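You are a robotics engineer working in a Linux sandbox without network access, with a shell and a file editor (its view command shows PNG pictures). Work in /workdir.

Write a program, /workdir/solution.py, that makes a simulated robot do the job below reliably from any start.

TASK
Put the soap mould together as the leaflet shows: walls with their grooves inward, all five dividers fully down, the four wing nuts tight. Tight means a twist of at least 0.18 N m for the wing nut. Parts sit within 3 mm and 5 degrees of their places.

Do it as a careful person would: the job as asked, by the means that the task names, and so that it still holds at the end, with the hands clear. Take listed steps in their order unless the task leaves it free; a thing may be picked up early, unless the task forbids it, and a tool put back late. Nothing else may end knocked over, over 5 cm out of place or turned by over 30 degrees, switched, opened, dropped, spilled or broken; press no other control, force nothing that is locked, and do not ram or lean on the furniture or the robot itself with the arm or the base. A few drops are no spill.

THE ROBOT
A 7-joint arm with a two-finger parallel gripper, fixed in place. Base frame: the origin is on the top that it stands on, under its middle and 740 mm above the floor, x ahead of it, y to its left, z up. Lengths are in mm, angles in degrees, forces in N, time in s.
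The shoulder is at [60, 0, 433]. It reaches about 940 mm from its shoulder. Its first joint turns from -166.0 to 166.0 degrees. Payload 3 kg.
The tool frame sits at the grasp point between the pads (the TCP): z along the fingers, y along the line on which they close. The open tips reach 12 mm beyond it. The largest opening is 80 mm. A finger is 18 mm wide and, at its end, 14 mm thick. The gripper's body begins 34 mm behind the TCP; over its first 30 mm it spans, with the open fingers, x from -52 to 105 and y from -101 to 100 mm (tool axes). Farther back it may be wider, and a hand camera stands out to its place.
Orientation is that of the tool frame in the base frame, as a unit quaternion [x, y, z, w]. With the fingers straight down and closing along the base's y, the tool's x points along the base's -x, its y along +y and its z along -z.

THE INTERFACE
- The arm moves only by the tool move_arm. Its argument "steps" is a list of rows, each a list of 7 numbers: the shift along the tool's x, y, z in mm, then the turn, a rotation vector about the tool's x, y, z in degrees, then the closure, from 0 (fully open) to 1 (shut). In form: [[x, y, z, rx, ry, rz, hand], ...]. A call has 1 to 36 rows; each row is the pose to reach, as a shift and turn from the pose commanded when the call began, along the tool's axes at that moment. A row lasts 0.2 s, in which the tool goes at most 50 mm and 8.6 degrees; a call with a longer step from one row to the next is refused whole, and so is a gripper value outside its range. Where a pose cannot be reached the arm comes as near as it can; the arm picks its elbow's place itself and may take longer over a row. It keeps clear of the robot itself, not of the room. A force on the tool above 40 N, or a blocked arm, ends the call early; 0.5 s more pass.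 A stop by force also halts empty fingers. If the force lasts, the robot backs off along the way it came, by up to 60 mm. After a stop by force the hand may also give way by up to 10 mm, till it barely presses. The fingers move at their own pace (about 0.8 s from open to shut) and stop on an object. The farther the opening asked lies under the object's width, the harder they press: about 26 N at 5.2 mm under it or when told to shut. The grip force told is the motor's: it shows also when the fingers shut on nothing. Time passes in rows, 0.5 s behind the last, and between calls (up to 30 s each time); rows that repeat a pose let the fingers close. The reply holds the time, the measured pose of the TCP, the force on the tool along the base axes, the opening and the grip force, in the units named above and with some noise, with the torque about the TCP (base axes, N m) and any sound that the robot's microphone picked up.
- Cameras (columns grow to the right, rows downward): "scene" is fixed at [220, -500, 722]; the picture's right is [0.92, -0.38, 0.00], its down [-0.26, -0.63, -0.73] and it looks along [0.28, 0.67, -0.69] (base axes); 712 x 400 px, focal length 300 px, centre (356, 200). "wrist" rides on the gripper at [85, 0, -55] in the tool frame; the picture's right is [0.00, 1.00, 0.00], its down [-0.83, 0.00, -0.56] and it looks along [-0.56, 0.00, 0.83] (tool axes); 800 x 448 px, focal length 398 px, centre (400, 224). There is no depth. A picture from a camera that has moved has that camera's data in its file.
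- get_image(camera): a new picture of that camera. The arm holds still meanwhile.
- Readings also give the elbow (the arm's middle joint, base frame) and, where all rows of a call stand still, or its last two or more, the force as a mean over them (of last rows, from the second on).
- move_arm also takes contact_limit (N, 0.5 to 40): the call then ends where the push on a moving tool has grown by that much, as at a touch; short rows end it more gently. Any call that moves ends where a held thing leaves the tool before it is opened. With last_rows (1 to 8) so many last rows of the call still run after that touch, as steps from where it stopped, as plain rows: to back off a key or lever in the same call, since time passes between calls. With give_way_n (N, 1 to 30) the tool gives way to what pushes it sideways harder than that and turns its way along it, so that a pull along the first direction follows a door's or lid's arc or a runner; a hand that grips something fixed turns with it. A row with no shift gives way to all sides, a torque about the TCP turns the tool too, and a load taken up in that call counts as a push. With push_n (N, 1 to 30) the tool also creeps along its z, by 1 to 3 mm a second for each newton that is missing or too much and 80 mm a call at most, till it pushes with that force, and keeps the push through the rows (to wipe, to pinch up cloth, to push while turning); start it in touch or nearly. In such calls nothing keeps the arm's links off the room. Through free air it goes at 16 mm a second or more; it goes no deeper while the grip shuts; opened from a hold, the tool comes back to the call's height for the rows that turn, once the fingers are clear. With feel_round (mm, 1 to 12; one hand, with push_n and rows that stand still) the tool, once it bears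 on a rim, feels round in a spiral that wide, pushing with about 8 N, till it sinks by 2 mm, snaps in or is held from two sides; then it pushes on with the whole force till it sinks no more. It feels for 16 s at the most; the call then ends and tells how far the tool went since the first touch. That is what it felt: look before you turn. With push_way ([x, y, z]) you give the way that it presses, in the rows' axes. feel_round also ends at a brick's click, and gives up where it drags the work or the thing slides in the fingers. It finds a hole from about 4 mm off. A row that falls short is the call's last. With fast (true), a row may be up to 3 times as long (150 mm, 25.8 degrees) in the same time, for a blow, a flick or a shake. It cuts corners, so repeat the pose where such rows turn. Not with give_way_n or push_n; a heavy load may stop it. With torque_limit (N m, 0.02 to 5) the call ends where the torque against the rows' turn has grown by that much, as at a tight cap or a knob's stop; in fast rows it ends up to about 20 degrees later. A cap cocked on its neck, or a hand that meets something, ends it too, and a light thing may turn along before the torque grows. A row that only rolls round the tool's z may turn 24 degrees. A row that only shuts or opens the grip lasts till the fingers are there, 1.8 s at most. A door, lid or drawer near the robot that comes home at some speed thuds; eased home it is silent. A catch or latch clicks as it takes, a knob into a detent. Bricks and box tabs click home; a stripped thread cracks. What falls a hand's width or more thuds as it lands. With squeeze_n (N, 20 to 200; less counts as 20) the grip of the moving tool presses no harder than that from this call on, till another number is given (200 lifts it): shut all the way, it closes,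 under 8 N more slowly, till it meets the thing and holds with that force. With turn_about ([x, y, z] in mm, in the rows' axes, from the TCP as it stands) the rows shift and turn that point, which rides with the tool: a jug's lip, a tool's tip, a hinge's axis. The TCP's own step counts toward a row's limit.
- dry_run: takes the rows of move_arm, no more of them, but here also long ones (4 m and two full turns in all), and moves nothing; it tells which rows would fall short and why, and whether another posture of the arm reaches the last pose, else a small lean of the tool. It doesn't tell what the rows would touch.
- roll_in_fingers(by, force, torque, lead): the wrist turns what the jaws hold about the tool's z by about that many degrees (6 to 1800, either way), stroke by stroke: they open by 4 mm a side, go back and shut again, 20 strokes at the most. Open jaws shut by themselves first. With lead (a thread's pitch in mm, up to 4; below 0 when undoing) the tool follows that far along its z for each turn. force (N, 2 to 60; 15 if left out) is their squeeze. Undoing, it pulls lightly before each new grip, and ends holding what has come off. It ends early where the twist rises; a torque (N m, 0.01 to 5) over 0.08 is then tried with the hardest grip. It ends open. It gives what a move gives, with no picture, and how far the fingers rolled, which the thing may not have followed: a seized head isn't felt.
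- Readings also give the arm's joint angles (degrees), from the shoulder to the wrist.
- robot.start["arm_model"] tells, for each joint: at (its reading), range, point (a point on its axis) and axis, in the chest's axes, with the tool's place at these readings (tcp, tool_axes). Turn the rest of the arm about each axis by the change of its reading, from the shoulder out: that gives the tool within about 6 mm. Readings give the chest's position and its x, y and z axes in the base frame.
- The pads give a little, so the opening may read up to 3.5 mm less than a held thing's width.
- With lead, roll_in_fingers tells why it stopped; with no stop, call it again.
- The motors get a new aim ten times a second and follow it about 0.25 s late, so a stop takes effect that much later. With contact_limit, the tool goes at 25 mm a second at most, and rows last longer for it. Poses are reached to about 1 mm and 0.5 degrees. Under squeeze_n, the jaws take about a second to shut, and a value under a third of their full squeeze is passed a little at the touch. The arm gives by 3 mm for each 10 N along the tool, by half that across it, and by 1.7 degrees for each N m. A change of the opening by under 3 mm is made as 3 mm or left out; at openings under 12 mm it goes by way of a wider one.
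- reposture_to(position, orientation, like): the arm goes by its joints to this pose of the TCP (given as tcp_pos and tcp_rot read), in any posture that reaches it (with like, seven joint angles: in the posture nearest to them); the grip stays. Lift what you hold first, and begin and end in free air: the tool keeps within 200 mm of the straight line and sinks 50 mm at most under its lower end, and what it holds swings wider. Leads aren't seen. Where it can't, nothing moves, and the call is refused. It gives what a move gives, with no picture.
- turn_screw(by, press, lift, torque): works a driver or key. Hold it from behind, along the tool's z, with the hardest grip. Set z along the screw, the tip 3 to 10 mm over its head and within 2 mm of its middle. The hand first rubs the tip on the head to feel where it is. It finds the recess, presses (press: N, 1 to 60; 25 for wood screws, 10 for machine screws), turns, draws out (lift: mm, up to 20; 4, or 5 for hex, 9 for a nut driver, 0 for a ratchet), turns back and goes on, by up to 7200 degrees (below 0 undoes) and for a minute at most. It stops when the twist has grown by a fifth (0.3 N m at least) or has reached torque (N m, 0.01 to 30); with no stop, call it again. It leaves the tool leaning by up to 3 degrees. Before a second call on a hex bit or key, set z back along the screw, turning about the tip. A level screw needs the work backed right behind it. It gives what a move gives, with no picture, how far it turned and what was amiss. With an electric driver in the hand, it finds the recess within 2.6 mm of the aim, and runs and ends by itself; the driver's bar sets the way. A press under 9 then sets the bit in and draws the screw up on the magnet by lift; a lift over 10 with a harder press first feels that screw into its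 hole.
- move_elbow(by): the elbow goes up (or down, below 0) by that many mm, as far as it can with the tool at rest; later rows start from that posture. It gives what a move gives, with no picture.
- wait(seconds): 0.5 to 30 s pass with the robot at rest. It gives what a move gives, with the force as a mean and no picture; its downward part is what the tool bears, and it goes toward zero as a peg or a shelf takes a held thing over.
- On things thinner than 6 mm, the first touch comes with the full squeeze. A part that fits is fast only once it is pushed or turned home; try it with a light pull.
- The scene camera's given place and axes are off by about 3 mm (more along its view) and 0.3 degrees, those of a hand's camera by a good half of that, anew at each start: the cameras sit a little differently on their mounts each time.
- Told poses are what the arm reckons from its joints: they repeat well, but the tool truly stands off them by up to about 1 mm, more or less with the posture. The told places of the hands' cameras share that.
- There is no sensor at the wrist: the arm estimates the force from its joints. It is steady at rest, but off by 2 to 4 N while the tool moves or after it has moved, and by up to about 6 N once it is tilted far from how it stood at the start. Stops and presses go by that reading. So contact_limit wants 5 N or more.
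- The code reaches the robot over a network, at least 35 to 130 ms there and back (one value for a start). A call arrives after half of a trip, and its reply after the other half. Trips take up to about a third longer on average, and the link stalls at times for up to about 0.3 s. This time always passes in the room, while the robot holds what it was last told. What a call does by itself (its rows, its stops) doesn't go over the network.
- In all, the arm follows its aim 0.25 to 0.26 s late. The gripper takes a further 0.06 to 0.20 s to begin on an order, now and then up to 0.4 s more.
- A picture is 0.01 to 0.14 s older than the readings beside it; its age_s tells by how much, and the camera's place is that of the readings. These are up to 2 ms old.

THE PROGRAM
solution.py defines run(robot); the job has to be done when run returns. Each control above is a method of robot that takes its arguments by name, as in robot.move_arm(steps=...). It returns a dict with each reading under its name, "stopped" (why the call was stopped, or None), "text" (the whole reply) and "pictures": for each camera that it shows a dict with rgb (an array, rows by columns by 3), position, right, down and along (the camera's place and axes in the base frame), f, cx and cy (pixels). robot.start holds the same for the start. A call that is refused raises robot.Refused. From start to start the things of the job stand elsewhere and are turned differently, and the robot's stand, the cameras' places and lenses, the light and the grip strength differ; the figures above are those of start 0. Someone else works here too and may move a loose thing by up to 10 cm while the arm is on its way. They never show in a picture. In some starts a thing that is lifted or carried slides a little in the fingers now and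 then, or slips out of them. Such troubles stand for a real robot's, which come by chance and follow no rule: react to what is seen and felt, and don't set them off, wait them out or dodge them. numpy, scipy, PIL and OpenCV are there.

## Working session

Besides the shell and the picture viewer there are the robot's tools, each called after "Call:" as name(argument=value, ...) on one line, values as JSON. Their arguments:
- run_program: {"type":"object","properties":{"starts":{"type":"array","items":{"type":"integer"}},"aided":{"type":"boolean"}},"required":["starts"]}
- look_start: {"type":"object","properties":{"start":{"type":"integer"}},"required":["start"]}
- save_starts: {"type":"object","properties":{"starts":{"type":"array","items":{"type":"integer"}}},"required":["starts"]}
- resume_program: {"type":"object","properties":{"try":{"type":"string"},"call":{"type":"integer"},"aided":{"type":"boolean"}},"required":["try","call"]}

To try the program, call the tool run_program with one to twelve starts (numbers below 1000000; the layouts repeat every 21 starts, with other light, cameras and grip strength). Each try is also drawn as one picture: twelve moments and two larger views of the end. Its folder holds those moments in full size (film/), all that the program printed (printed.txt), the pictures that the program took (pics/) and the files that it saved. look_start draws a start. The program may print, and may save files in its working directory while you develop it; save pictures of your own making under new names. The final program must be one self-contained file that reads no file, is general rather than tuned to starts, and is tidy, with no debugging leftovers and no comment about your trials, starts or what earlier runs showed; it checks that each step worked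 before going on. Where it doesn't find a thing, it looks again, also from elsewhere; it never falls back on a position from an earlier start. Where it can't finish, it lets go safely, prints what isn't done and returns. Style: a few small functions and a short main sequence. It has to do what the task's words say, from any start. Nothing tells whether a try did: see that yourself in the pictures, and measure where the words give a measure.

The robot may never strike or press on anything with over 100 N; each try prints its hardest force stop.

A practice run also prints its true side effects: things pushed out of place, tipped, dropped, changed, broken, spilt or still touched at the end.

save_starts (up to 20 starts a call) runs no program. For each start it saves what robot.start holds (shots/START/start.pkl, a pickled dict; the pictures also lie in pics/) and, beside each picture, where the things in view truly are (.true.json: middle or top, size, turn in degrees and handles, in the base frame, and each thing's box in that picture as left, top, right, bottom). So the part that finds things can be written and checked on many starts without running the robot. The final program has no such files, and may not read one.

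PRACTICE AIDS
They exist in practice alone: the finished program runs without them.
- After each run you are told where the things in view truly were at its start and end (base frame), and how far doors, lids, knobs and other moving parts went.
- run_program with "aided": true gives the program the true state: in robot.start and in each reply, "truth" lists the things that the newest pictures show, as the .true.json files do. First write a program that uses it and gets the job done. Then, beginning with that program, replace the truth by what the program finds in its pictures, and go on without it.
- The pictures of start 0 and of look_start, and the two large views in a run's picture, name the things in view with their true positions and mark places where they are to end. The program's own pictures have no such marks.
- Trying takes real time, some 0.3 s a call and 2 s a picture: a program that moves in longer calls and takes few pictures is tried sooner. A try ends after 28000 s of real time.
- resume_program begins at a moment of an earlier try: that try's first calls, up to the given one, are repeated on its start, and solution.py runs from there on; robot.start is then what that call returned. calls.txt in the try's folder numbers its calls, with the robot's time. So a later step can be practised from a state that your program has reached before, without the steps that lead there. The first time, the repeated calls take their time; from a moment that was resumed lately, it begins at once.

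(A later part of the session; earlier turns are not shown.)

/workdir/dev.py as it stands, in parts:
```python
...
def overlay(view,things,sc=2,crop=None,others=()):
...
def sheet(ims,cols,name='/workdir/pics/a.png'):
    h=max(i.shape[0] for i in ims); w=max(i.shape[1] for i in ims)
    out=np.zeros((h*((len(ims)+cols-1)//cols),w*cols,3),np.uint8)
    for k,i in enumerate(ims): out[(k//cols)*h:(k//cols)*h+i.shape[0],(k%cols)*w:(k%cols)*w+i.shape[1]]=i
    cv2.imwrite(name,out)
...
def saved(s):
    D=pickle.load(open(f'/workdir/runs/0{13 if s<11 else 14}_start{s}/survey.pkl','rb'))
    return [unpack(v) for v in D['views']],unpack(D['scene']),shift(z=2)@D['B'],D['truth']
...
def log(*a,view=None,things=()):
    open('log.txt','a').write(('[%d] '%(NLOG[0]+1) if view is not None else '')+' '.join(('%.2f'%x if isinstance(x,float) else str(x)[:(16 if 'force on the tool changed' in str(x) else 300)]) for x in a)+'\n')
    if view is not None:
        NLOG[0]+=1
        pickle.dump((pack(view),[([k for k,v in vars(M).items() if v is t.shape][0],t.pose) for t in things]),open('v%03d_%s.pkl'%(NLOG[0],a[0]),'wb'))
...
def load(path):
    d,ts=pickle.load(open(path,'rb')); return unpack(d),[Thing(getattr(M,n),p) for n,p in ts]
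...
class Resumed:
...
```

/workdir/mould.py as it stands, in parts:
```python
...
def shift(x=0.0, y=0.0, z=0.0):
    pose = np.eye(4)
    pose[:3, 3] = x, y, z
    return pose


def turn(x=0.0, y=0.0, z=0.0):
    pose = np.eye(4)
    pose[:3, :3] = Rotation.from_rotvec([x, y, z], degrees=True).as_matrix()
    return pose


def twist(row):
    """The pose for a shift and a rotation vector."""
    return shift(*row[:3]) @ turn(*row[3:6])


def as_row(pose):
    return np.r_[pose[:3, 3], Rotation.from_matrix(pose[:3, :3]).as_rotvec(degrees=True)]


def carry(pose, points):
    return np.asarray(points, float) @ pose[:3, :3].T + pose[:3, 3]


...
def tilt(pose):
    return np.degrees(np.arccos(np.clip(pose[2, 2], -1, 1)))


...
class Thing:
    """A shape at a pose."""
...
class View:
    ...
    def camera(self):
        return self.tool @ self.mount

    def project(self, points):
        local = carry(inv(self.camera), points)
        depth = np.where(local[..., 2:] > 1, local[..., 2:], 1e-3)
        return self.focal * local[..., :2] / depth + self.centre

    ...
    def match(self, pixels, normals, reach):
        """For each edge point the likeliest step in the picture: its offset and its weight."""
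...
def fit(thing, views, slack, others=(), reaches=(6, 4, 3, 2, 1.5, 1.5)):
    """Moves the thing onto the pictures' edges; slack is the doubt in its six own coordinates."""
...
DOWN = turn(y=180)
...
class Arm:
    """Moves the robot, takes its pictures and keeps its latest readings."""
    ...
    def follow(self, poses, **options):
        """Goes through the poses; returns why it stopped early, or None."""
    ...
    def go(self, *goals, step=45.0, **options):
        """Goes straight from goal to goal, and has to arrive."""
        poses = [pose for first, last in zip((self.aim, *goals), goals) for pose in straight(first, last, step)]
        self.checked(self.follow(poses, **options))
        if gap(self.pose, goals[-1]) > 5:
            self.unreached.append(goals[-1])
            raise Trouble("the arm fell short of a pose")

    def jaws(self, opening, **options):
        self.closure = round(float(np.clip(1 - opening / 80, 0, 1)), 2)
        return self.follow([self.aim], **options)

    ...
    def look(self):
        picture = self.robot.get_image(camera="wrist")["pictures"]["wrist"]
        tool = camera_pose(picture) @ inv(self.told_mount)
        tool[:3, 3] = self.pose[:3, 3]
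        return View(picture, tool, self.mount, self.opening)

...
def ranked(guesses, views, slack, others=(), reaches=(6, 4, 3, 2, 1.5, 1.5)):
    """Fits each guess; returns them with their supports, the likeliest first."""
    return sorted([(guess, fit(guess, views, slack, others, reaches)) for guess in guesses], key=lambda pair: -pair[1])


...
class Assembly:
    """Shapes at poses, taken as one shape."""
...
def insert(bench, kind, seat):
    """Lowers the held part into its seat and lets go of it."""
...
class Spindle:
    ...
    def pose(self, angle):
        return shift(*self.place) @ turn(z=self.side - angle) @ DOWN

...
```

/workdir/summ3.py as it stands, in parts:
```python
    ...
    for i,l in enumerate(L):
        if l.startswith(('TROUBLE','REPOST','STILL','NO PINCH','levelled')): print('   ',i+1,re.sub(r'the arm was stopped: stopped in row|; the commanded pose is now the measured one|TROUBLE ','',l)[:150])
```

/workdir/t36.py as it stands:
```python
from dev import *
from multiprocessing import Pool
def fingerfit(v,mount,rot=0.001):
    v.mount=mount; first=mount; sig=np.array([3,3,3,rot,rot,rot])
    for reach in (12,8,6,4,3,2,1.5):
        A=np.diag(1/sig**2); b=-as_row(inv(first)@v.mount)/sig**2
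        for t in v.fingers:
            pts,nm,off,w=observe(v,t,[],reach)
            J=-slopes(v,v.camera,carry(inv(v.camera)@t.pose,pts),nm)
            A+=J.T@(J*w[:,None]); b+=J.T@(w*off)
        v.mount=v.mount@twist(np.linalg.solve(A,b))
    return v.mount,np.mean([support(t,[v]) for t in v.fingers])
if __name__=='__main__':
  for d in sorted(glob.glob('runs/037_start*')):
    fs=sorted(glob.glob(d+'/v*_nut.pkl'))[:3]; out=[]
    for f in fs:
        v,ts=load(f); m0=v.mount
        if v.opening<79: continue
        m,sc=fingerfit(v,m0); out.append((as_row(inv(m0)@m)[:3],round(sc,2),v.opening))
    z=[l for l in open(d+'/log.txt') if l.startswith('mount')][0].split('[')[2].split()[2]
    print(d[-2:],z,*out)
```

View /workdir/pics/a.png

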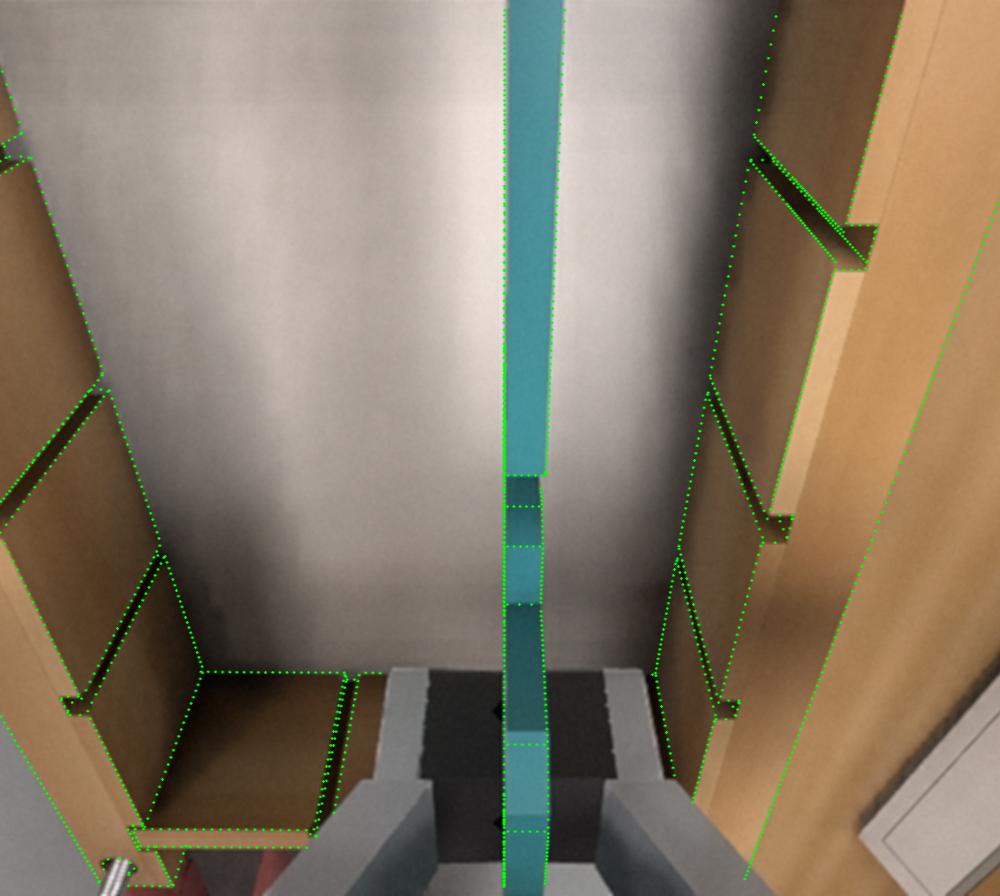

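```bash
cd /workdir; cat > t38.py <<'E'
from dev import *
from t36 import fingerfit
import re
T=json.load(open('/workdir/shots/1/pics/000_scene.true.json'))['things']; print({t['name']:(t['size'],t['foot_top_z']) for t in T})
def held_cases(run):
  for d in sorted(glob.glob(f'runs/{run}_start*')):
    v0,_=load(sorted(glob.glob(d+'/v*_nut.pkl'))[0]); m,_=fingerfit(v0,v0.mount)
    L=open(d+'/log.txt').read().split('\n')
    for i,l in enumerate(L):
        k=re.match(r'\[(\d+)\] pregrasp (\w+ \w+)',l)
        if not k or i+2>=len(L): continue
        h=re.match(r'\[(\d+)\] held ([\d.]+) \[(.*?)\]',L[i+2])
        if not h: continue
        vp,(pp,)=load(glob.glob(f'{d}/v{int(k.group(1)):03d}_*')[0]); vh,(ph,)=load(glob.glob(f'{d}/v{int(h.group(1)):03d}_*')[0])
        taken=inv(ph.pose)@vh.tool@twist(np.array(h.group(3).split(),float))
        down=next((x for x in L[i:] if x.startswith('down')),'[0 0 99]'); dz=float(down.split('[')[1].split()[2].strip(']'))
        yield d[-2:],k.group(2),m,vp,pp,vh,taken,dz
if __name__=='__main__':
  ims={}
  for s,name,m,vp,pp,vh,taken,dz in held_cases('037'):
    if 'divider' not in name: continue
    vp.mount=vh.mount=m
    a=Thing(pp.shape,pp.pose); sc=fit(a,[vp],(3,3,3,.3,.3,1.5)); a2=inv(a.pose)@pp.pose@taken
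    t=Thing(pp.shape,vh.tool@inv(a2))
    b,sb=ranked([Thing(pp.shape,vh.tool@shift(x,0,z)@inv(a2)) for x in (-2,0,2) for z in (-2,0,2)],[vh],(3,1,3,.3,2,.5),reaches=(8,5,3,2,2))[0]
    print(s,name[:5],as_row(taken)[[0,2]].round(),round(tilt(taken@DOWN)),'z %.1f'%a.pose[2,3],'sc %.2f'%sb,as_row(inv(vh.tool)@b.pose@a2)[[0,2,4]].round(1),round(dz))
    if tilt(taken@DOWN)<1 and abs(taken[0,3])<1:
        c=int(vh.project(carry(vh.tool,[0,0,0]))[0]*2)
        ims.setdefault(name,[]).append(overlay(vh,[t],sc=2)[:,c-45:c+45])
  sheet(ims['long divider'][:10]+ims['cross divider'][::3][:6],16)
E
python t38.py
```

```text
{'long wall': ([244.0, 18.0, 45.0], [8.0, 53.0]), 'end wall': ([132.0, 8.0, 45.0], [8.0, 53.0]), 'long divider': ([194.0, 3.0, 61.0], [8.0, 69.0]), 'cross divider': ([132.0, 3.0, 61.0], [8.0, 69.0]), 'wing nut': ([32.0, 14.0, 17.0], [3.0, 23.0]), 'leaflet': ([420.0, 193.0, 265.0], [0.0, 265.0]), 'mould base': ([262.0, 182.0, 79.0], [8.0, 87.0]), 'soap mould board': ([720.0, 320.0, 20.0], [0.0, 20.0])}
36 long  [-24.  50.] 0 z 8.7 sc 0.79 [-0.2  0.6 -0.6] 0
36 long  [-0. 37.] 0 z 8.9 sc 0.71 [-0.4  1.7  0.8] 0
36 cross [-0. 50.] 12 z 8.4 sc 0.84 [0.4 0.  0.3] 0
36 cross [ 0. 50.] 12 z 8.0 sc 0.83 [ 0.8 -0.9 -0.3] -1
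36 cross [-43.  37.] 0 z 7.9 sc 0.84 [ 1.4 -1.7  2.1] 0
37 long  [-0. 37.] 0 z 8.5 sc 0.78 [-0.4 -0.5 -0.4] 0
37 long  [ 0. 37.] 0 z 8.1 sc 0.78 [-0.   0.2  0.1] 0
37 cross [ 0. 50.] 0 z 8.7 sc 0.80 [-0.2  0.6  0.4] 0
37 cross [-0. 50.] 0 z 7.7 sc 0.79 [-0.6  0.2  0.1] 0
37 cross [ 0. 50.] 0 z 8.1 sc 0.79 [-0.2 -0.   0.3] 0
39 long  [-0. 37.] 0 z 8.4 sc 0.80 [-0.1  0.7  0.2] 0
39 long  [ 0. 37.] 0 z 8.8 sc 0.81 [0.3 0.9 0.8] 0
39 cross [-0. 50.] 0 z 8.1 sc 0.83 [ 0.   0.6 -0.1] 0
39 cross [-0. 50.] 0 z 7.6 sc 0.82 [-0.9  0.2  0.1] 0
39 cross [-0. 50.] 0 z 7.9 sc 0.81 [-0.1 -0.9  0.3] 1
40 long  [-24.  50.] 0 z 7.8 sc 0.84 [ 1.2 -1.1 -0.3] 0
40 long  [-0. 37.] 0 z 8.1 sc 0.88 [-0.7  0.7  0.2] 0
40 cross [-0. 50.] 12 z 8.8 sc 0.78 [-0.1 -1.4 -0.2] 0
40 cross [ 0. 50.] 12 z 7.9 sc 0.83 [ 2.9 -1.6  0.3] 0
40 cross [-0. 50.] 12 z 8.3 sc 0.84 [ 2.1 -0.8  0.8] 0
41 long  [ 0. 37.] 0 z 8.1 sc 0.76 [0.2 0.9 0.8] -1
41 long  [-0. 37.] 0 z 7.7 sc 0.78 [-0.2  0.   0.6] 0
41 cross [-0. 50.] 0 z 8.6 sc 0.80 [ 0.2 -1.4 -0. ] 0
41 cross [ 0. 50.] 0 z 7.8 sc 0.77 [ 1.  -0.7 -1. ] 0
41 cross [ 0. 50.] 0 z 8.6 sc 0.78 [-0.1  0.6 -0. ] 0
42 long  [-24.  50.] 0 z 8.4 sc 0.88 [ 0.6 -0.9 -1.4] 0
42 long  [-0. 37.] 0 z 8.6 sc 0.89 [-0.4  0.3 -0.2] 0
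42 cross [ 0. 50.] 12 z 8.6 sc 0.87 [ 2.  -0.8  0.7] 0
42 cross [-0. 50.] 18 z 7.9 sc 0.87 [ 1.7 -0.2 -0.3] 0
42 cross [43. 37.] 12 z 7.9 sc 0.86 [ 1.3 -0.4 -0.4] -1
43 long  [-0. 37.] 0 z 8.1 sc 0.74 [ 2.1 -1.1  1.4] -23
43 long  [-0. 37.] 0 z 8.2 sc 0.74 [ 1.9 -1.8  0.1] -24
43 long  [-0. 37.] 0 z 7.9 sc 0.77 [ 2.5 -0.7  1.4] -23
43 long  [-0. 37.] 0 z 8.5 sc 0.76 [ 2.4 -1.3  0.3] -25
43 long  [-0. 37.] 0 z 7.7 sc 0.76 [ 1.6 -1.4  0.8] -24
45 long  [-24.  50.] 0 z 7.8 sc 0.79 [ 1.7 -0.7 -1.2] 1
45 long  [ 0. 37.] 0 z 7.9 sc 0.77 [1.5 0.  0.4] -1
45 cross [ 0. 50.] 0 z 8.3 sc 0.79 [ 0.7 -1.7 -0.4] -19
45 cross [-0. 50.] 0 z 7.9 sc 0.79 [ 0.8 -1.5  0.2] -18
46 long  [-0. 37.] 0 z 8.0 sc 0.79 [-0.2  1.2  0.3] 0
46 long  [-0. 37.] 0 z 8.0 sc 0.77 [ 1.5 -1.2 -0.7] -1
46 cross [-0. 50.] 0 z 8.8 sc 0.82 [ 0.4  0.2 -0.4] 0
46 cross [ 0. 50.] 0 z 8.2 sc 0.81 [-0.3 -1.3 -0.3] 0
46 cross [-0. 50.] 6 z 9.9 sc 0.82 [-0.6 -0.5 -0.6] 0
47 long  [-24.  50.] 0 z 8.4 sc 0.82 [ 2.8 -2.  -0.9] 0
47 long  [ 0. 37.] 0 z 8.6 sc 0.84 [1.  0.4 0.1] 0
47 cross [-0. 50.] 12 z 8.6 sc 0.83 [ 1.8 -1.3 -0.3] 1
47 cross [ 0. 50.] 12 z 8.8 sc 0.84 [ 1.8 -1.4 -0.2] 0
47 cross [-0. 50.] 12 z 10.5 sc 0.84 [0.  1.5 0.1] 1
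48 long  [-24.  50.] 0 z 7.6 sc 0.80 [ 0.2 -0.9 -1.4] 0
48 long  [ 0. 37.] 0 z 8.2 sc 0.81 [0.3 0.8 0.7] 0
48 cross [ 0. 50.] 12 z 8.5 sc 0.85 [ 1.6 -1.5 -2.4] 0
48 cross [-0. 50.] 12 z 8.6 sc 0.84 [0.2 0.2 0.1] 0
48 cross [-0. 50.] 12 z 8.6 sc 0.85 [ 1.5 -1.2 -2.3] 0
```

View /workdir/pics/a.png

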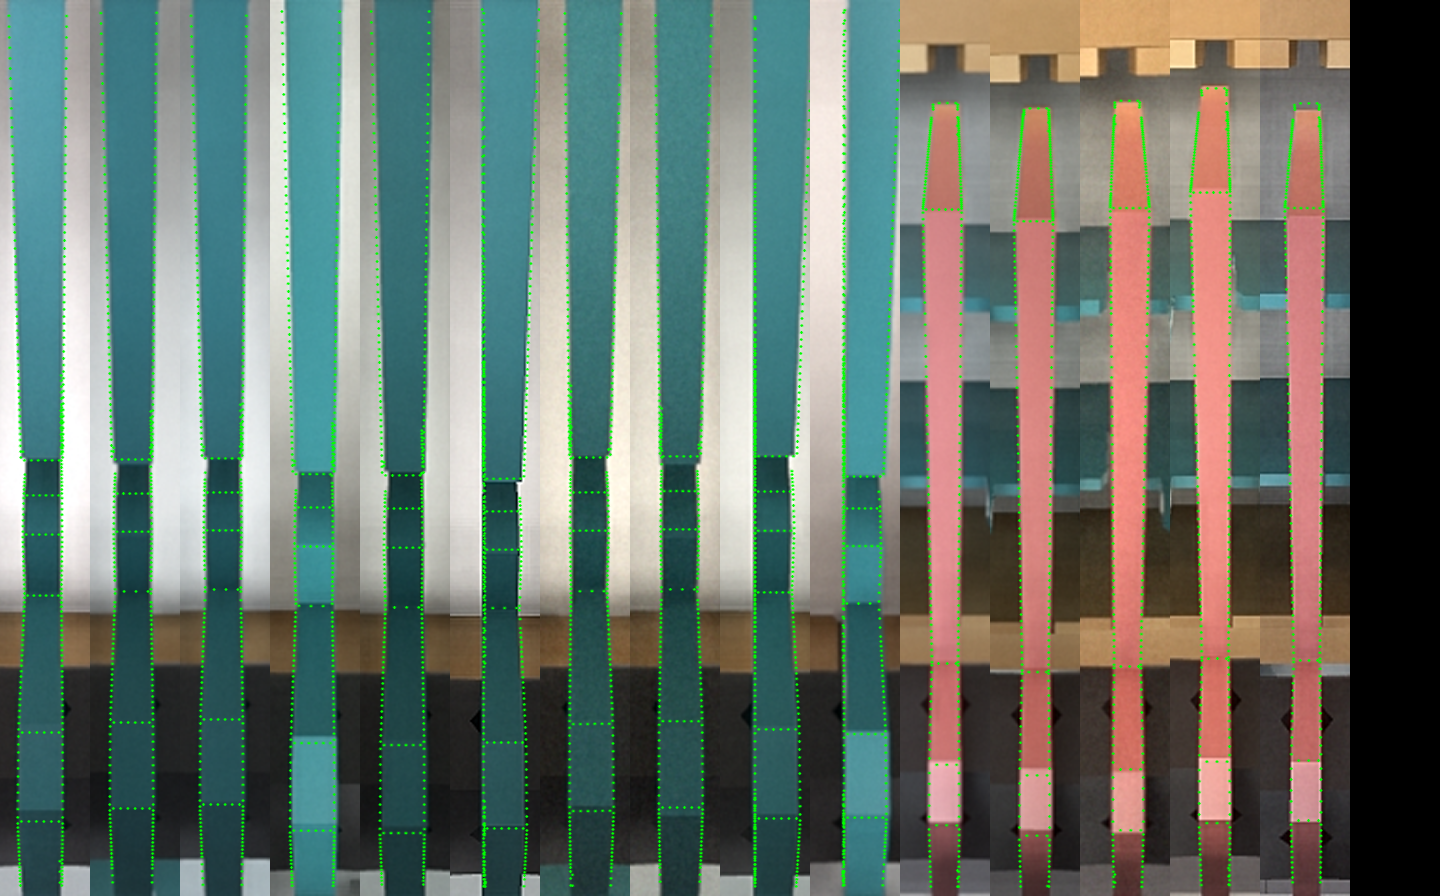

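```bash
cd /workdir; grep -E "seated|pregrasp|^down" runs/037_start45/log.txt | head -26 | cut -c1-130; cat > t39.py <<'E'
from dev import *
from t36 import fingerfit
d='runs/037_start45'
v0,_=load(sorted(glob.glob(d+'/v*_nut.pkl'))[0]); m,_=fingerfit(v0,v0.mount)
vm,tm=load(glob.glob(d+'/v082_*')[0])
for mm in (vm.mount,m):
    vm.mount=mm
    A=Thing(Assembly([(t.shape,inv(tm[0].pose)@t.pose) for t in tm[:-1]]),tm[0].pose); s=fit(A,[vm],(3,3,3,.05,.05,1),[tm[-1]]); print('   mould',round(s,2),as_row(inv(tm[0].pose)@A.pose))
    for t in tm[:-1]:
        u=Thing(t.shape,t.pose); s=fit(u,[vm],(2,2,.3,.5,.1,.5),[o for o in tm if o is not t]); print(round(s,2),as_row(inv(tm[0].pose)@t.pose).round(),(inv(tm[0].pose)@u.pose)[:3,3]-(inv(tm[0].pose)@t.pose)[:3,3],as_row(inv(t.pose)@u.pose)[3:])
vm,tm=load(glob.glob(d+'/v082_*')[0]); print(as_row(inv(tm[0].pose)@tm[-1].pose),as_row(inv(tm[0].pose)@vm.camera))
sheet([overlay(vm,tm,sc=2)[:, 200:1400]],1)
E
python t39.py
```

```text
[34] pregrasp long wall 0.80 [ 1.11 -0.3  -0.01  0.02 -0.05  0.08]
down 0 stopped in row 5 [  1.06  -0.42 -57.74  -0.12  -0.17  -0.13] [-1.5 -1.6  1.1]
down 1 stopped in row 1 [-0.13 -0.6  -0.56 -0.07 -0.19  0.08] [-2.2 -2.1 -0.5]
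[41] seated 0.75 [ 0.27  0.51  0.01 -0.09  0.02 -0.04] 0.06
[42] pregrasp long wall 0.75 [ 1.04 -0.49  0.09 -0.06 -0.36  0.18]
down 0 stopped in row 6 [  5.97   0.22 -56.37  -0.02  -0.02  -0.15] [-1.1 -0.4  0.2]
down 1 stopped in row 6 [  6.52   0.17 -56.79   0.23  -0.13   0.18] [-2.5 -0.3 -1. ]
down 2 stopped in row 6 [  6.84   0.3  -56.78  -0.01   0.14  -0.02] [-2.2 -0.1 -0.5]
down 3 None [ 0.53 -0.29  0.43 -0.18  0.03 -0.05] [-3.1 -0.2  5.8]
[53] seated 0.75 [ 0.04  0.   -0.25  0.13 -0.16  0.05] 0.09
[54] pregrasp end wall 0.81 [ 0.08 -0.38  0.47 -0.12 -0.08 -0.01]
down 0 None [-0.25 -1.05 -0.86  0.26 -0.22 -0.15] [-2.5  0.   9.8]
[59] seated 0.85 [-0.11 -0.56  1.19  0.23  0.21  0.  ] 1.43
[60] pregrasp end wall 0.72 [-0.94 -0.66  0.21  0.07  0.02 -0.02]
down 0 None [-0.57 -0.68 -0.14 -0.14 -0.08  0.04] [-2.9 -2.   7.2]
[65] seated 0.81 [-0.27  0.2   1.05 -0.15 -0.55 -0.02] 1.68
[66] pregrasp long divider 0.89 [0.98 0.41 0.2  0.3  0.01 0.03]
down 0 None [ 0.05  0.34  1.3  -0.06  0.35  0.38] [-4.  -1.6  6.8]
[71] seated 0.69 [-0.28  1.03  0.19  0.58 -1.12 -0.26] 2.08
[72] pregrasp long divider 0.80 [0.73 0.59 0.29 0.2  0.03 0.05]
down 0 stopped in row 1 [-0.13  0.13 -0.62 -0.06  0.02  0.14] [-0.8 -0.8  1.9]
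[77] seated 0.83 [-0.35  0.38  0.7   0.25  0.59 -0.24] 1.69
[78] pregrasp cross divider 0.85 [ 0.14 -0.27  0.2  -0.08  0.    0.03]
down 0 stopped in row 7 [  0.04   0.34 -18.53   0.16  -0.25  -0.01] [-2.4 -1.2  1.1]
down 1 stopped in row 7 [ -0.08   0.13 -18.21   0.03   0.04   0.16] [-1.1 -0.7  1.4]
down 2 stopped in row 7 [ -0.16  -0.14 -18.25   0.07   0.04  -0.07] [-1.1 -0.8  1.6]
   mould 0.51 [ 0.09  0.03 -0.03  0.01  0.06  0.02]
0.49 [ 0.  0.  0. -0.  0. -0.] [-0.62  0.36 -0.04] [-0.14 -0.01  0.27]
0.74 [  0. -72.   0.  -0.   0.  -0.] [ 0.3   0.34 -0.69] [0.23 0.01 0.06]
0.64 [  0.  72.   0.   0.   0. 180.] [-0.42  0.31 -0.29] [-0.15 -0.01  0.17]
0.76 [98. -0.  0. -0.  0. 90.] [0.26 0.13 0.02] [-0.3  -0.04  0.03]
0.75 [-98.  -0.   0.  -0.  -0. -90.] [-0.53  0.39 -0.12] [-0.27  0.    0.73]
0.77 [ -0. -22.   0.  -0.   0.  -0.] [-1.49  0.23 -0.64] [-0.1   0.06 -0.4 ]
0.76 [ 0. 21.  0. -0.  0. -0.] [ 0.42  0.68 -0.28] [ 0.55 -0.02 -0.1 ]
   mould 0.51 [ 0.12  0.1   0.6   0.02  0.07 -0.04]
0.35 [ 0.  0.  0. -0.  0. -0.] [-0.28  0.1  -0.2 ] [-0.65  0.   -0.03]
0.75 [  0. -72.   0.  -0.   0.  -0.] [ 0.26  0.5  -0.31] [ 0.29  0.02 -0.  ]
0.59 [  0.  72.   0.   0.   0. 180.] [-0.32  0.7   0.35] [-0.53 -0.01  0.13]
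0.74 [98. -0.  0. -0.  0. 90.] [0.56 0.4  0.23] [-0.18 -0.05 -0.03]
0.73 [-98.  -0.   0.  -0.  -0. -90.] [-0.69  0.72  0.17] [-0.14  0.03  0.66]
0.78 [ -0. -22.   0.  -0.   0.  -0.] [-1.5   0.35 -0.13] [-0.12  0.06 -0.46]
0.73 [ 0. 21.  0. -0.  0. -0.] [0.58 0.99 0.03] [ 0.46 -0.13 -0.28]
[ 0.28 -0.26 52.92  0.14 -0.48 89.72] [ -1.45 -84.64 157.01   0.57 171.4   53.56]
```

View /workdir/pics/a.png

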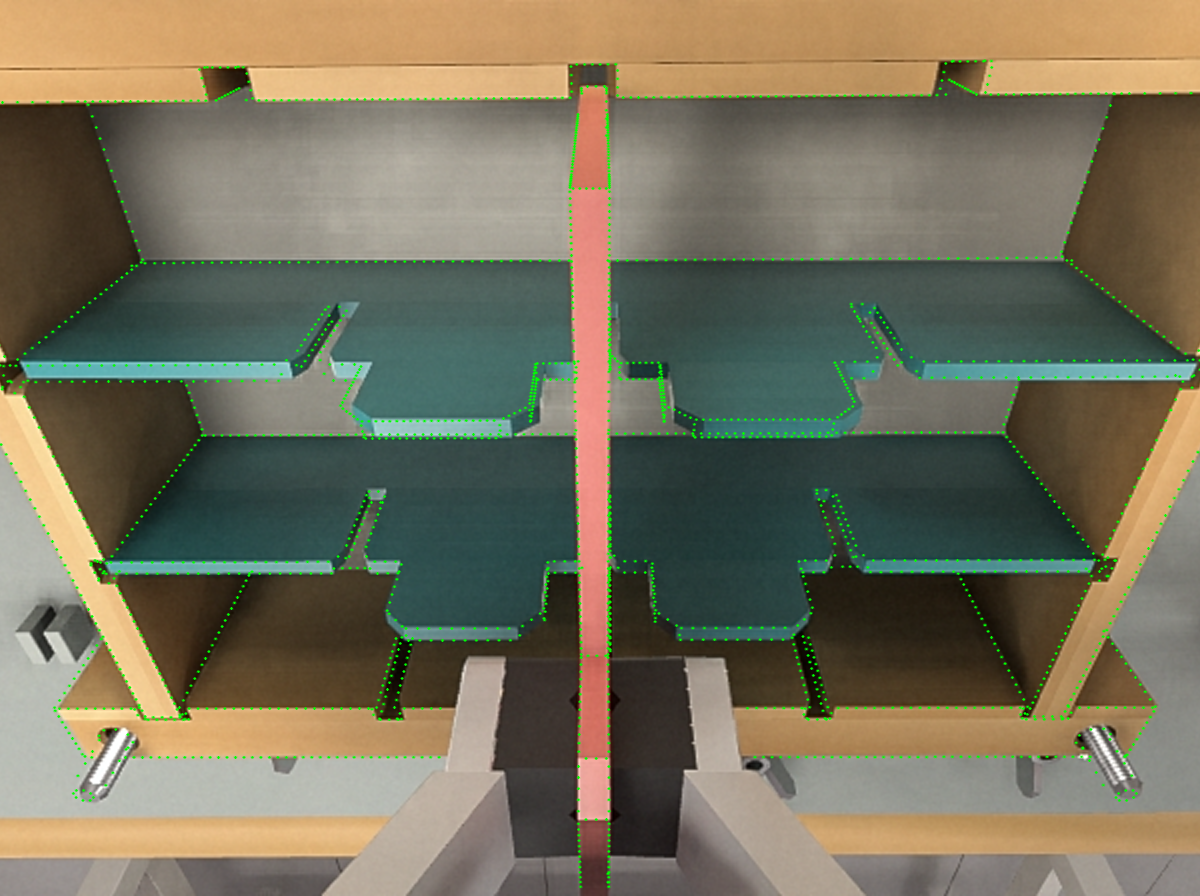

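```bash
cd /workdir; grep -n -E "^\[(78|79|80|81|82|83)\]|^down|TROUBLE" runs/037_start45/log.txt | sed -n '12,26p' | cut -c1-150; python - <<'E'
L=open('/workdir/runs/037_start45/calls.txt').read().split('\n')
n=0
for i,l in enumerate(L):
    if 'get_image' in l: n+=1
print(len(L),n, L[300:303])
import re
print([ (i+1,l[:90]) for i,l in enumerate(L) if len(l.split())>4][:40])
E
ls runs/037_start45/pics | wc -l; ls runs/037_start45/pics | head -5; ls runs | tail -3
```

```text
189:[78] pregrasp cross divider 0.85 [ 0.14 -0.27  0.2  -0.08  0.    0.03]
191:[79] held 0.78 [ 0.88 -0.02 -0.74 -0.05 -0.05 -0.  ] 0.00 [ 0.94 -0.02 -0.81 -0.09 -0.01 -0.01]
192:[80] mould 0.48 [-0.39  0.17  1.24 -0.17  0.14 -0.08]
193:[81] held 0.80 [ 0.89 -0.02 -0.75 -0.08 -0.06 -0.01] 0.01 [ 0.95 -0.02 -0.8  -0.07 -0.01 -0.  ]
194:[82] mould 0.50 [ 0.44 -0.13 -0.33 -0.06  0.12 -0.01]
195:down 0 stopped in row 7 [  0.04   0.34 -18.53   0.16  -0.25  -0.01] [-2.4 -1.2  1.1]
197:[83] held 0.77 [ 0.88 -0.02  0.53 -0.06 -0.03 -0.  ] 0.01 [ 0.86 -0.02  0.66 -0.09  0.14 -0.01]
201:down 1 stopped in row 7 [ -0.08   0.13 -18.21   0.03   0.04   0.16] [-1.1 -0.7  1.4]
207:down 2 stopped in row 7 [ -0.16  -0.14 -18.25   0.07   0.04  -0.07] [-1.1 -0.8  1.6]
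213:down 3 stopped in row 7 [  0.44   0.05 -17.56  -0.23   0.21   0.15] [-0.3 -2.2  0.7]
219:down 4 stopped in row 7 [ -1.14  -0.01 -17.8    0.16   0.46   0.05] [-0.1 -1.   2. ]
225:down 5 stopped in row 7 [  0.06  -0.14 -17.73  -0.05   0.61  -0.01] [-2.  -0.8  1.9]
231:down 6 stopped in row 7 [  0.05  -1.26 -17.93  -0.06   0.4   -0.08] [-2.  -0.6  2.4]
237:down 7 stopped in row 7 [ -0.25  -0.28 -17.48  -0.05   0.18  -0.11] [-1.8  0.4  2.6]
243:down 8 stopped in row 8 [ -0.09  -0.73 -17.56  -0.3    0.13  -0.08] [-2.  -0.8  2.1]
912 170 ['301 620.3 s move_arm', '302 621.6 s move_arm', '303 623.2 s move_arm']
[]
344
000_scene.json
000_scene.png
000_wrist.json
000_wrist.png
005_scene.json
037_start46
037_start47
037_start48
```

```bash
cd /workdir; cat > callof.py <<'E'
from dev import *
def callof(run,n):
    v,_=load(glob.glob(f'runs/{run}/v{n:03d}_*')[0]); best=[]
    for f in sorted(glob.glob(f'runs/{run}/pics/*_wrist.json')):
        j=json.load(open(f)); d=norm(np.array(j['position'])-v.camera[:3,3])
        if d<8: best.append((abs(cv2.imread(f[:-4]+'png')[...,::-1].astype(float)-v.rgb).mean(),os.path.basename(f)))
    return min(best)
if __name__=='__main__':
    for n in sys.argv[2:]: print(n,callof(sys.argv[1],int(n)))
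E
python callof.py 037_start45 82 83; grep -n get_image runs/037_start45/calls.txt | sed -n '112,122p' | tr '\n' ';'; cat runs/037_start45/pics/000_wrist.json
```

```text
82 (np.float64(0.0), '676_wrist.json')
83 (np.float64(0.0), '686_wrist.json')
572:572 1135.3 s get_image;578:578 1148.2 s get_image;580:580 1152.4 s get_image;591:591 1169.1 s get_image;594:594 1174.3 s get_image;600:600 1187.2 s get_image;602:602 1192.1 s get_image;610:610 1205.1 s get_image;614:614 1214.0 s get_image;620:620 1227.9 s get_image;622:622 1231.7 s get_image;{"position": [357.8, -8.6, 373.9], "right": [-0.0011, 1.0, 0.0008], "down": [0.8272, 0.0004, 0.562], "along": [0.562, 0.0013, -0.8272], "f": 397.8, "cx": 400.0, "cy": 224.0, "age_s": 0.047}
```

```bash
cd /workdir; cp solution.py stub.py; cat > solution.py <<'E'
import sys; sys.path.insert(0,'/workdir')
from dev import *
def run(robot):
    a=Arm(Resumed(robot,45)); a.closure=1.0
    vm,tm=load(glob.glob('/workdir/runs/037_start45/v082_*')[0])
    goal=tm[0].pose@turn(z=90)@inv(tm[-1].pose)@vm.tool
    def say(n,st): print(n,str(st)[:60],as_row(inv(goal)@a.pose),a.force,a.opening)
    a.go(shift(z=49)@goal)
    say('a',a.follow([shift(z=h)@goal for h in (47,45,43,41,39,25)],contact_limit=10))
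    for h in (23,22,21,20,19,18,17,16,15,14,13,12):
        st=a.follow([shift(z=h)@goal]); say(h,st)
        if st: break
    cv2.imwrite('x1.png',a.look().rgb[...,::-1])
E
```

```text
(no output)
```

Call:
resume_program(try="037_start45", call=676)

```text
start 45: the program ran to its end; ended at 1333 s after 16 calls; force stops 0; side effects: mould cross0 is still touched; picture: runs/038_start45/film.png
truly, at the start (base frame, mm): long wall middle [789.0, -449.0, 29.0], turned 83.0 degrees; end wall middle [289.0, -58.0, 31.0], turned 135.0 degrees; long wall middle [636.0, -442.0, 31.0], turned -135.0 degrees; end wall middle [255.0, -92.0, 31.0], turned 135.0 degrees; long divider middle [667.0, -348.0, 39.0], turned -135.0 degrees; long divider middle [635.0, -317.0, 39.0], turned -135.0 degrees; cross divider middle [322.0, -24.0, 39.0], turned 135.0 degrees; cross divider middle [354.0, 8.0, 39.0], turned 135.0 degrees; cross divider middle [386.0, 40.0, 39.0], turned 135.0 degrees; wing nut middle [702.0, -210.0, 14.0], turned 179.0 degrees; wing nut middle [718.0, -118.0, 6.0], turned 28.0 degrees; wing nut middle [504.0, -70.0, 13.0], turned -42.0 degrees; wing nut middle [769.0, -282.0, 13.0], turned -119.0 degrees; soap mould board middle [530.0, -177.0, 10.0], turned 135.0 degrees; mould base middle [492.0, -215.0, 48.0], turned 135.0 degrees
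truly, at the end (base frame, mm): long wall middle [544.0, -165.0, 51.0], turned 135.0 degrees; end wall middle [563.0, -287.0, 51.0], turned 45.0 degrees; long wall middle [441.0, -267.0, 51.0], turned -45.0 degrees; end wall middle [422.0, -146.0, 51.0], turned -135.0 degrees; long divider middle [507.0, -201.0, 59.0], turned 135.0 degrees; long divider middle [476.0, -231.0, 58.0], turned 135.0 degrees; cross divider middle [492.0, -216.0, 71.0], turned 45.0 degrees; cross divider middle [354.0, 8.0, 39.0], turned 135.0 degrees; cross divider middle [386.0, 40.0, 39.0], turned 135.0 degrees; wing nut middle [499.0, 7.0, 17.0], turned -159.0 degrees; mould base middle [492.0, -215.0, 48.0], turned 135.0 degrees; soap mould board middle [531.0, -177.0, 10.0], turned 135.0 degrees; leaflet middle [277.0, -438.0, 133.0], turned 126.0 degrees
a None [  0.44  -0.02 -25.33  -0.25  -0.16  -0.01] [-0.9 -1.3  1.2] 3.1
23 None [  0.35   0.34 -22.23  -0.14  -0.12  -0.01] [-1.4 -1.5  0.3] 3.1
22 None [  0.28   0.27 -22.43  -0.14  -0.12  -0.01] [-1.4 -1.6  0.1] 3.1
21 None [  0.2    0.2  -20.93  -0.14  -0.12  -0.01] [-2.  -1.6  0.4] 3.1
20 None [  0.05   0.2  -19.83  -0.14  -0.12  -0.01] [-2.1 -1.5  0.3] 3.1
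19 None [ -0.1    0.2  -18.73   0.5    0.14  -0.11] [-1.7 -1.5  0.2] 3.1
18 None [  0.1    0.27 -18.03   0.01   0.43  -0.11] [-2.1 -1.3  0.2] 3.1
17 None [  0.46   0.19 -18.23  -0.18  -0.01  -0.12] [-1.9  0.   3. ] 3.1
16 None [  0.24   0.12 -17.93  -0.16   0.24  -0.22] [-4.8  1.6  6.4] 3.1
15 None [  0.03   0.2  -17.73  -0.21   0.35  -0.37] [-5.6  1.4  8.7] 3.1
14 None [ -0.97   0.49 -16.84   0.45   0.25  -0.26] [-6.6  3.5 15.2] 3.1
13 None [ -1.14   0.21 -12.64   0.16  -0.25  -0.11] [-2.3  6.  12.5] 3.1
12 None [ -1.15   0.35 -11.34   0.16  -0.25  -0.22] [-1.   7.3 13.7] 3.1
[ WARN:0@945.039] global loadsave.cpp:1063 imwrite_ Unsupported depth image for selected encoder is fallbacked to CV_8U.
```

```bash
cd /workdir; python - <<'E'
s=open('solution.py').read()
s=s.replace("(23,22,21,20,19,18,17,16,15,14,13,12)","(20,17,15,13,11,9,7,5,3,1,0,-1,-2,-3)")
s=s.replace("    cv2.imwrite('x1.png',a.look().rgb[...,::-1])\n","""    a.jaws(15); a.go(shift(z=60)@goal)
    v=a.look(); v.mount=vm.mount; log('after',view=v,things=tm[:-1]+[Thing(CROSS_DIVIDER,tm[0].pose@turn(z=90))])
""")
open('solution.py','w').write(s)
E
```

```text
(no output)
```

Call:
resume_program(try="037_start45", call=676)

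```text
start 45: the program crashed; ended at 1338 s after 19 calls; force stops 0; side effects: none; picture: runs/039_start45/film.png
truly, at the start (base frame, mm): long wall middle [789.0, -449.0, 29.0], turned 83.0 degrees; end wall middle [289.0, -58.0, 31.0], turned 135.0 degrees; long wall middle [636.0, -442.0, 31.0], turned -135.0 degrees; end wall middle [255.0, -92.0, 31.0], turned 135.0 degrees; long divider middle [667.0, -348.0, 39.0], turned -135.0 degrees; long divider middle [635.0, -317.0, 39.0], turned -135.0 degrees; cross divider middle [322.0, -24.0, 39.0], turned 135.0 degrees; cross divider middle [354.0, 8.0, 39.0], turned 135.0 degrees; cross divider middle [386.0, 40.0, 39.0], turned 135.0 degrees; wing nut middle [702.0, -210.0, 14.0], turned 179.0 degrees; wing nut middle [718.0, -118.0, 6.0], turned 28.0 degrees; wing nut middle [504.0, -70.0, 13.0], turned -42.0 degrees; wing nut middle [769.0, -282.0, 13.0], turned -119.0 degrees; soap mould board middle [530.0, -177.0, 10.0], turned 135.0 degrees; mould base middle [492.0, -215.0, 48.0], turned 135.0 degrees
truly, at the end (base frame, mm): long wall middle [544.0, -165.0, 51.0], turned 135.0 degrees; end wall middle [563.0, -287.0, 51.0], turned 45.0 degrees; long wall middle [441.0, -267.0, 51.0], turned -45.0 degrees; end wall middle [422.0, -147.0, 51.0], turned -135.0 degrees; long divider middle [507.0, -201.0, 59.0], turned 135.0 degrees; long divider middle [476.0, -231.0, 59.0], turned 135.0 degrees; cross divider middle [491.0, -217.0, 59.0], turned 45.0 degrees; cross divider middle [354.0, 8.0, 39.0], turned 135.0 degrees; cross divider middle [386.0, 40.0, 39.0], turned 135.0 degrees; wing nut middle [684.0, -196.0, 17.0], turned -84.0 degrees; wing nut middle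 [623.0, -85.0, 17.0], turned -94.0 degrees; wing nut middle [499.0, 7.0, 17.0], turned -159.0 degrees; mould base middle [492.0, -216.0, 48.0], turned 135.0 degrees; soap mould board middle [531.0, -177.0, 10.0], turned 135.0 degrees; leaflet middle [277.0, -438.0, 133.0], turned 126.0 degrees
a None [  0.51   0.19 -24.83  -0.25  -0.16  -0.01] [-0.8 -1.2  1. ] 3.1
20 None [  0.12   0.13 -20.03  -0.14  -0.12  -0.01] [-1.2 -1.6  0.1] 3.1
17 None [  0.17   0.34 -17.93  -0.08   0.03  -0.11] [-2.9  0.6  4.2] 3.1
15 None [ -0.54   0.48 -17.54   0.01   0.43  -0.37] [-4.3  0.4  6.9] 3.1
13 None [ -0.97   0.49 -16.44   0.45   0.25  -0.37] [-7.7  5.2 17.3] 3.1
11 None [-0.81  0.42 -9.94 -0.1  -0.23 -0.11] [-3.4  7.1 13.2] 3.1
9 None [-1.02  0.49 -9.24 -0.08  0.03 -0.11] [-5.4  9.3 15.1] 3.1
7 None [-1.33  0.21 -6.94 -0.14 -0.12 -0.12] [-3.1  8.1 15.2] 3.1
5 None [-1.33  0.49 -5.84 -0.14 -0.12 -0.12] [-3.5 10.1 17. ] 3.1
3 None [-1.22  0.07 -2.64 -0.07 -0.59 -0.11] [-3.3  9.  16.2] 3.1
1 None [-1.08  0.07 -2.54 -0.18 -0.63 -0.12] [-4.9  8.8 19. ] 3.1
0 None [-0.94  0.06 -2.34 -0.03 -0.69 -0.11] [-7.6  9.8 24.8] 3.1
-1 None [ 1.09  0.26  1.08  0.01 -0.18 -0.11] [-10.5   7.8  25.8] 3.1
-2 None [ 1.16  0.19  1.18 -0.03 -0.08 -0.11] [-9.4  8.3 25.2] 3.1
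-3 None [ 1.36  0.26  2.18 -0.03 -0.08 -0.11] [-12.3   8.6  28.1] 3.1
Traceback (most recent call last):
  File "solution.py", line 13, in run
    a.jaws(15); a.go(shift(z=60)@goal)
                ~~~~^^^^^^^^^^^^^^^^^^
  File "/workdir/mould.py", line 551, in go
    raise Trouble("the arm fell short of a pose")
mould.Trouble: the arm fell short of a pose
```

```bash
cd /workdir; cp stub.py solution.py; python - <<'E'
import re,glob,numpy as np
for f in sorted(glob.glob('runs/037_start*/log.txt')):
    kind=None;failed=False
    for l in open(f):
        m=re.match(r'\[(\d+)\] pregrasp (\w+ \w+)',l)
        if m: kind=m.group(2);failed=False
        if l.startswith('down'): failed=True
        m=re.match(r'\[(\d+)\] held ([\d.]+) \[(.*?)\] ([-\d.]+) \[(.*?)\]',l)
        if m and float(m.group(4))>0.06 and not (failed and 'div' in kind and f[14:16] in('43','45')):
            print(f[14:16],m.group(1),kind,'F' if failed else '-',m.group(2),m.group(4),np.array(m.group(5).split(),float)[[0,2,4]])
E
```

```text
36 71 cross divider - 0.75 0.09 [ 1.57 -1.88  3.32]
39 48 end wall - 0.29 0.56 [ 0.37 11.32  0.44]
40 40 long wall - 0.51 0.29 [-2.27  2.97  3.04]
43 82 long divider - 0.59 0.15 [ 2.64 -2.14  1.7 ]
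43 123 long divider - 0.61 0.12 [ 1.8  -1.36  0.7 ]
43 164 long divider - 0.64 0.13 [ 2.71 -0.16  2.24]
43 205 long divider - 0.64 0.13 [ 2.76 -0.98  1.51]
43 246 long divider - 0.66 0.09 [ 1.56 -0.68  1.54]
43 248 long divider - 0.65 0.10 [ 1.59 -0.95  1.35]
45 73 long divider - 0.66 0.09 [1.22 0.91 2.31]
45 75 long divider - 0.65 0.08 [1.37 1.26 2.77]
48 57 long wall - 0.70 0.08 [-0.87 -0.17 -0.  ]
48 59 long wall - 0.70 0.08 [-0.84 -0.08  0.1 ]
```

```bash
cd /workdir; for f in runs/03[0-7]_start*/log.txt; do n=$(grep -c "^closed" $f); k=$(grep -c "^pinched" $f); echo "$(echo $f | cut -d/ -f2) parts $n nuts $k : $(grep -E 'TROUBLE.*(left the tool|slipped)' $f | sed -E 's/TROUBLE (\w+) .* ([0-9.]+) \[ *(.*)\] .*/\1 z=\3/' | awk '{printf "%s@%d ", substr($1,1,5), $NF}')"; done | grep -v "parts 0"; grep -B3 -E 'TROUBLE place.*(left the tool|slipped)' runs/03[0-7]_start*/log.txt | grep -E "pregrasp|TROUBLE" | sed -E 's/runs\///; s/log.txt//; s/the arm was stopped: stopped in//; s/; the commanded pose is now the measured one//' | cut -c1-130
```

```text
034_start11 parts 9 nuts 17 : 
035_start21 parts 9 nuts 12 : 
035_start24 parts 9 nuts 12 : 
035_start25 parts 10 nuts 12 : 
035_start26 parts 10 nuts 10 : 
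035_start28 parts 9 nuts 17 : stand@144 
035_start31 parts 9 nuts 8 : 
035_start33 parts 10 nuts 12 : stand@152 place@154 
035_start35 parts 10 nuts 14 : stand@33 stand@160 place@133 
037_start36 parts 9 nuts 11 : 
037_start37 parts 9 nuts 52 : 
037_start38 parts 1 nuts 16 : stand@73 stand@72 stand@72 place@150 
037_start39 parts 9 nuts 17 : stand@72 faste@108 
037_start40 parts 9 nuts 14 : 
037_start41 parts 9 nuts 27 : 
037_start42 parts 9 nuts 12 : 
037_start43 parts 10 nuts 22 : stand@45 stand@73 stand@41 stand@41 stand@40 place@155 
037_start45 parts 8 nuts 14 : 
037_start46 parts 11 nuts 13 : stand@70 place@169 place@169 
037_start47 parts 9 nuts 14 : stand@33 
037_start48 parts 9 nuts 24 : 
035_start33/-[50] pregrasp long divider 0.80 [ 0.39  0.12  0.23 -0.11  0.02  0.02]
035_start33/:TROUBLE place  row 8: the held thing left the tool 771.90 [768.2 175.6 154.4] 0.00
035_start35/-[56] pregrasp long divider 0.77 [-0.15  0.35  0.22 -0.18  0.    0.03]
035_start35/:TROUBLE place  row 7: the held thing left the tool 1154.30 [722.  175.5 133.2] 0.00
037_start38/-[37] pregrasp long wall 0.76 [ 0.76 -0.95  0.    0.04 -0.06 -0.02]
037_start38/:TROUBLE place  row 8: the held thing left the tool 1171.00 [819.6 174.2 150. ] 0.00
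037_start43/-[286] pregrasp long divider 0.78 [-0.45  0.14  0.18 -0.18  0.   -0.05]
037_start43/:TROUBLE place  row 7: the held thing left the tool 3422.30 [ 700.9 -314.2  155.3] 0.00
037_start46/-[62] pregrasp cross divider 0.86 [ 0.2   0.37  0.14 -0.03 -0.03 -0.08]
037_start46/:TROUBLE place  row 7: the held thing left the tool 870.50 [313.1 180.6 169.5] 0.00
037_start46/-[63] pregrasp cross divider 0.81 [-0.9   0.38  0.07  0.1   0.    0.11]
037_start46/:TROUBLE place  row 8: the held thing left the tool 948.70 [321.3 191.2 169.2] 0.00
```

```bash
cd /workdir; python - <<'E'
import cv2,glob,numpy as np
a=cv2.imread('shots/2/pics/000_scene.png'); f=sorted(glob.glob('runs/037_start38/pics/*_scene.png'))[-1]; b=cv2.imread(f)
print(f, sorted(glob.glob('runs/037_start38/film/*'))[-3:])
import pickle,sys
sys.path.insert(0,'.')
from dev import *
V,S,B,T=saved(2)
print([(t['name'],carry(inv(B),t['centre']).round(),t['tilt']) for t in T if 'long wall' in t['name']], as_row(B))
fs=sorted(glob.glob('runs/037_start38/pics/*_wrist.png'))
sheet([V[3].rgb[...,::-1],cv2.imread(fs[-6])],2)
E
grep -E "found long wall|TROUBLE" runs/037_start38/log.txt | tail -8 | cut -c1-170
```

```text
runs/037_start38/pics/005_scene.png ['runs/037_start38/film/09_1084s.png', 'runs/037_start38/film/10_1271s.png', 'runs/037_start38/film/11_1494s.png']
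[('long wall', array([400., 110., -15.]), 95), ('long wall', array([276.,  71.,   3.]), 0)] [ 500. -105.   28.    0.    0.    0.]
found long wall [(np.float64(0.76), 90, 300.0, 35.0, 7.0), (np.float64(0.67), 1, 347.0, 33.0, 23.0)]
TROUBLE place no way to grip the long wall 1271.30 [497.1 225.6 208.4] 79.50
found long wall [(np.float64(0.72), 90, 300.0, 35.0, 8.0), (np.float64(0.67), 1, 347.0, 33.0, 23.0)]
TROUBLE place no way to grip the long wall 1334.90 [497.5 225.5 208.8] 79.50
found long wall [(np.float64(0.72), 90, 300.0, 35.0, 7.0), (np.float64(0.67), 1, 347.0, 33.0, 23.0)]
TROUBLE place no way to grip the long wall 1398.60 [497.8 225.3 209. ] 79.50
found long wall [(np.float64(0.73), 90, 300.0, 35.0, 8.0), (np.float64(0.67), 1, 347.0, 32.0, 24.0)]
TROUBLE place no way to grip the long wall 1462.10 [496.9 224.7 208.5] 79.50
```

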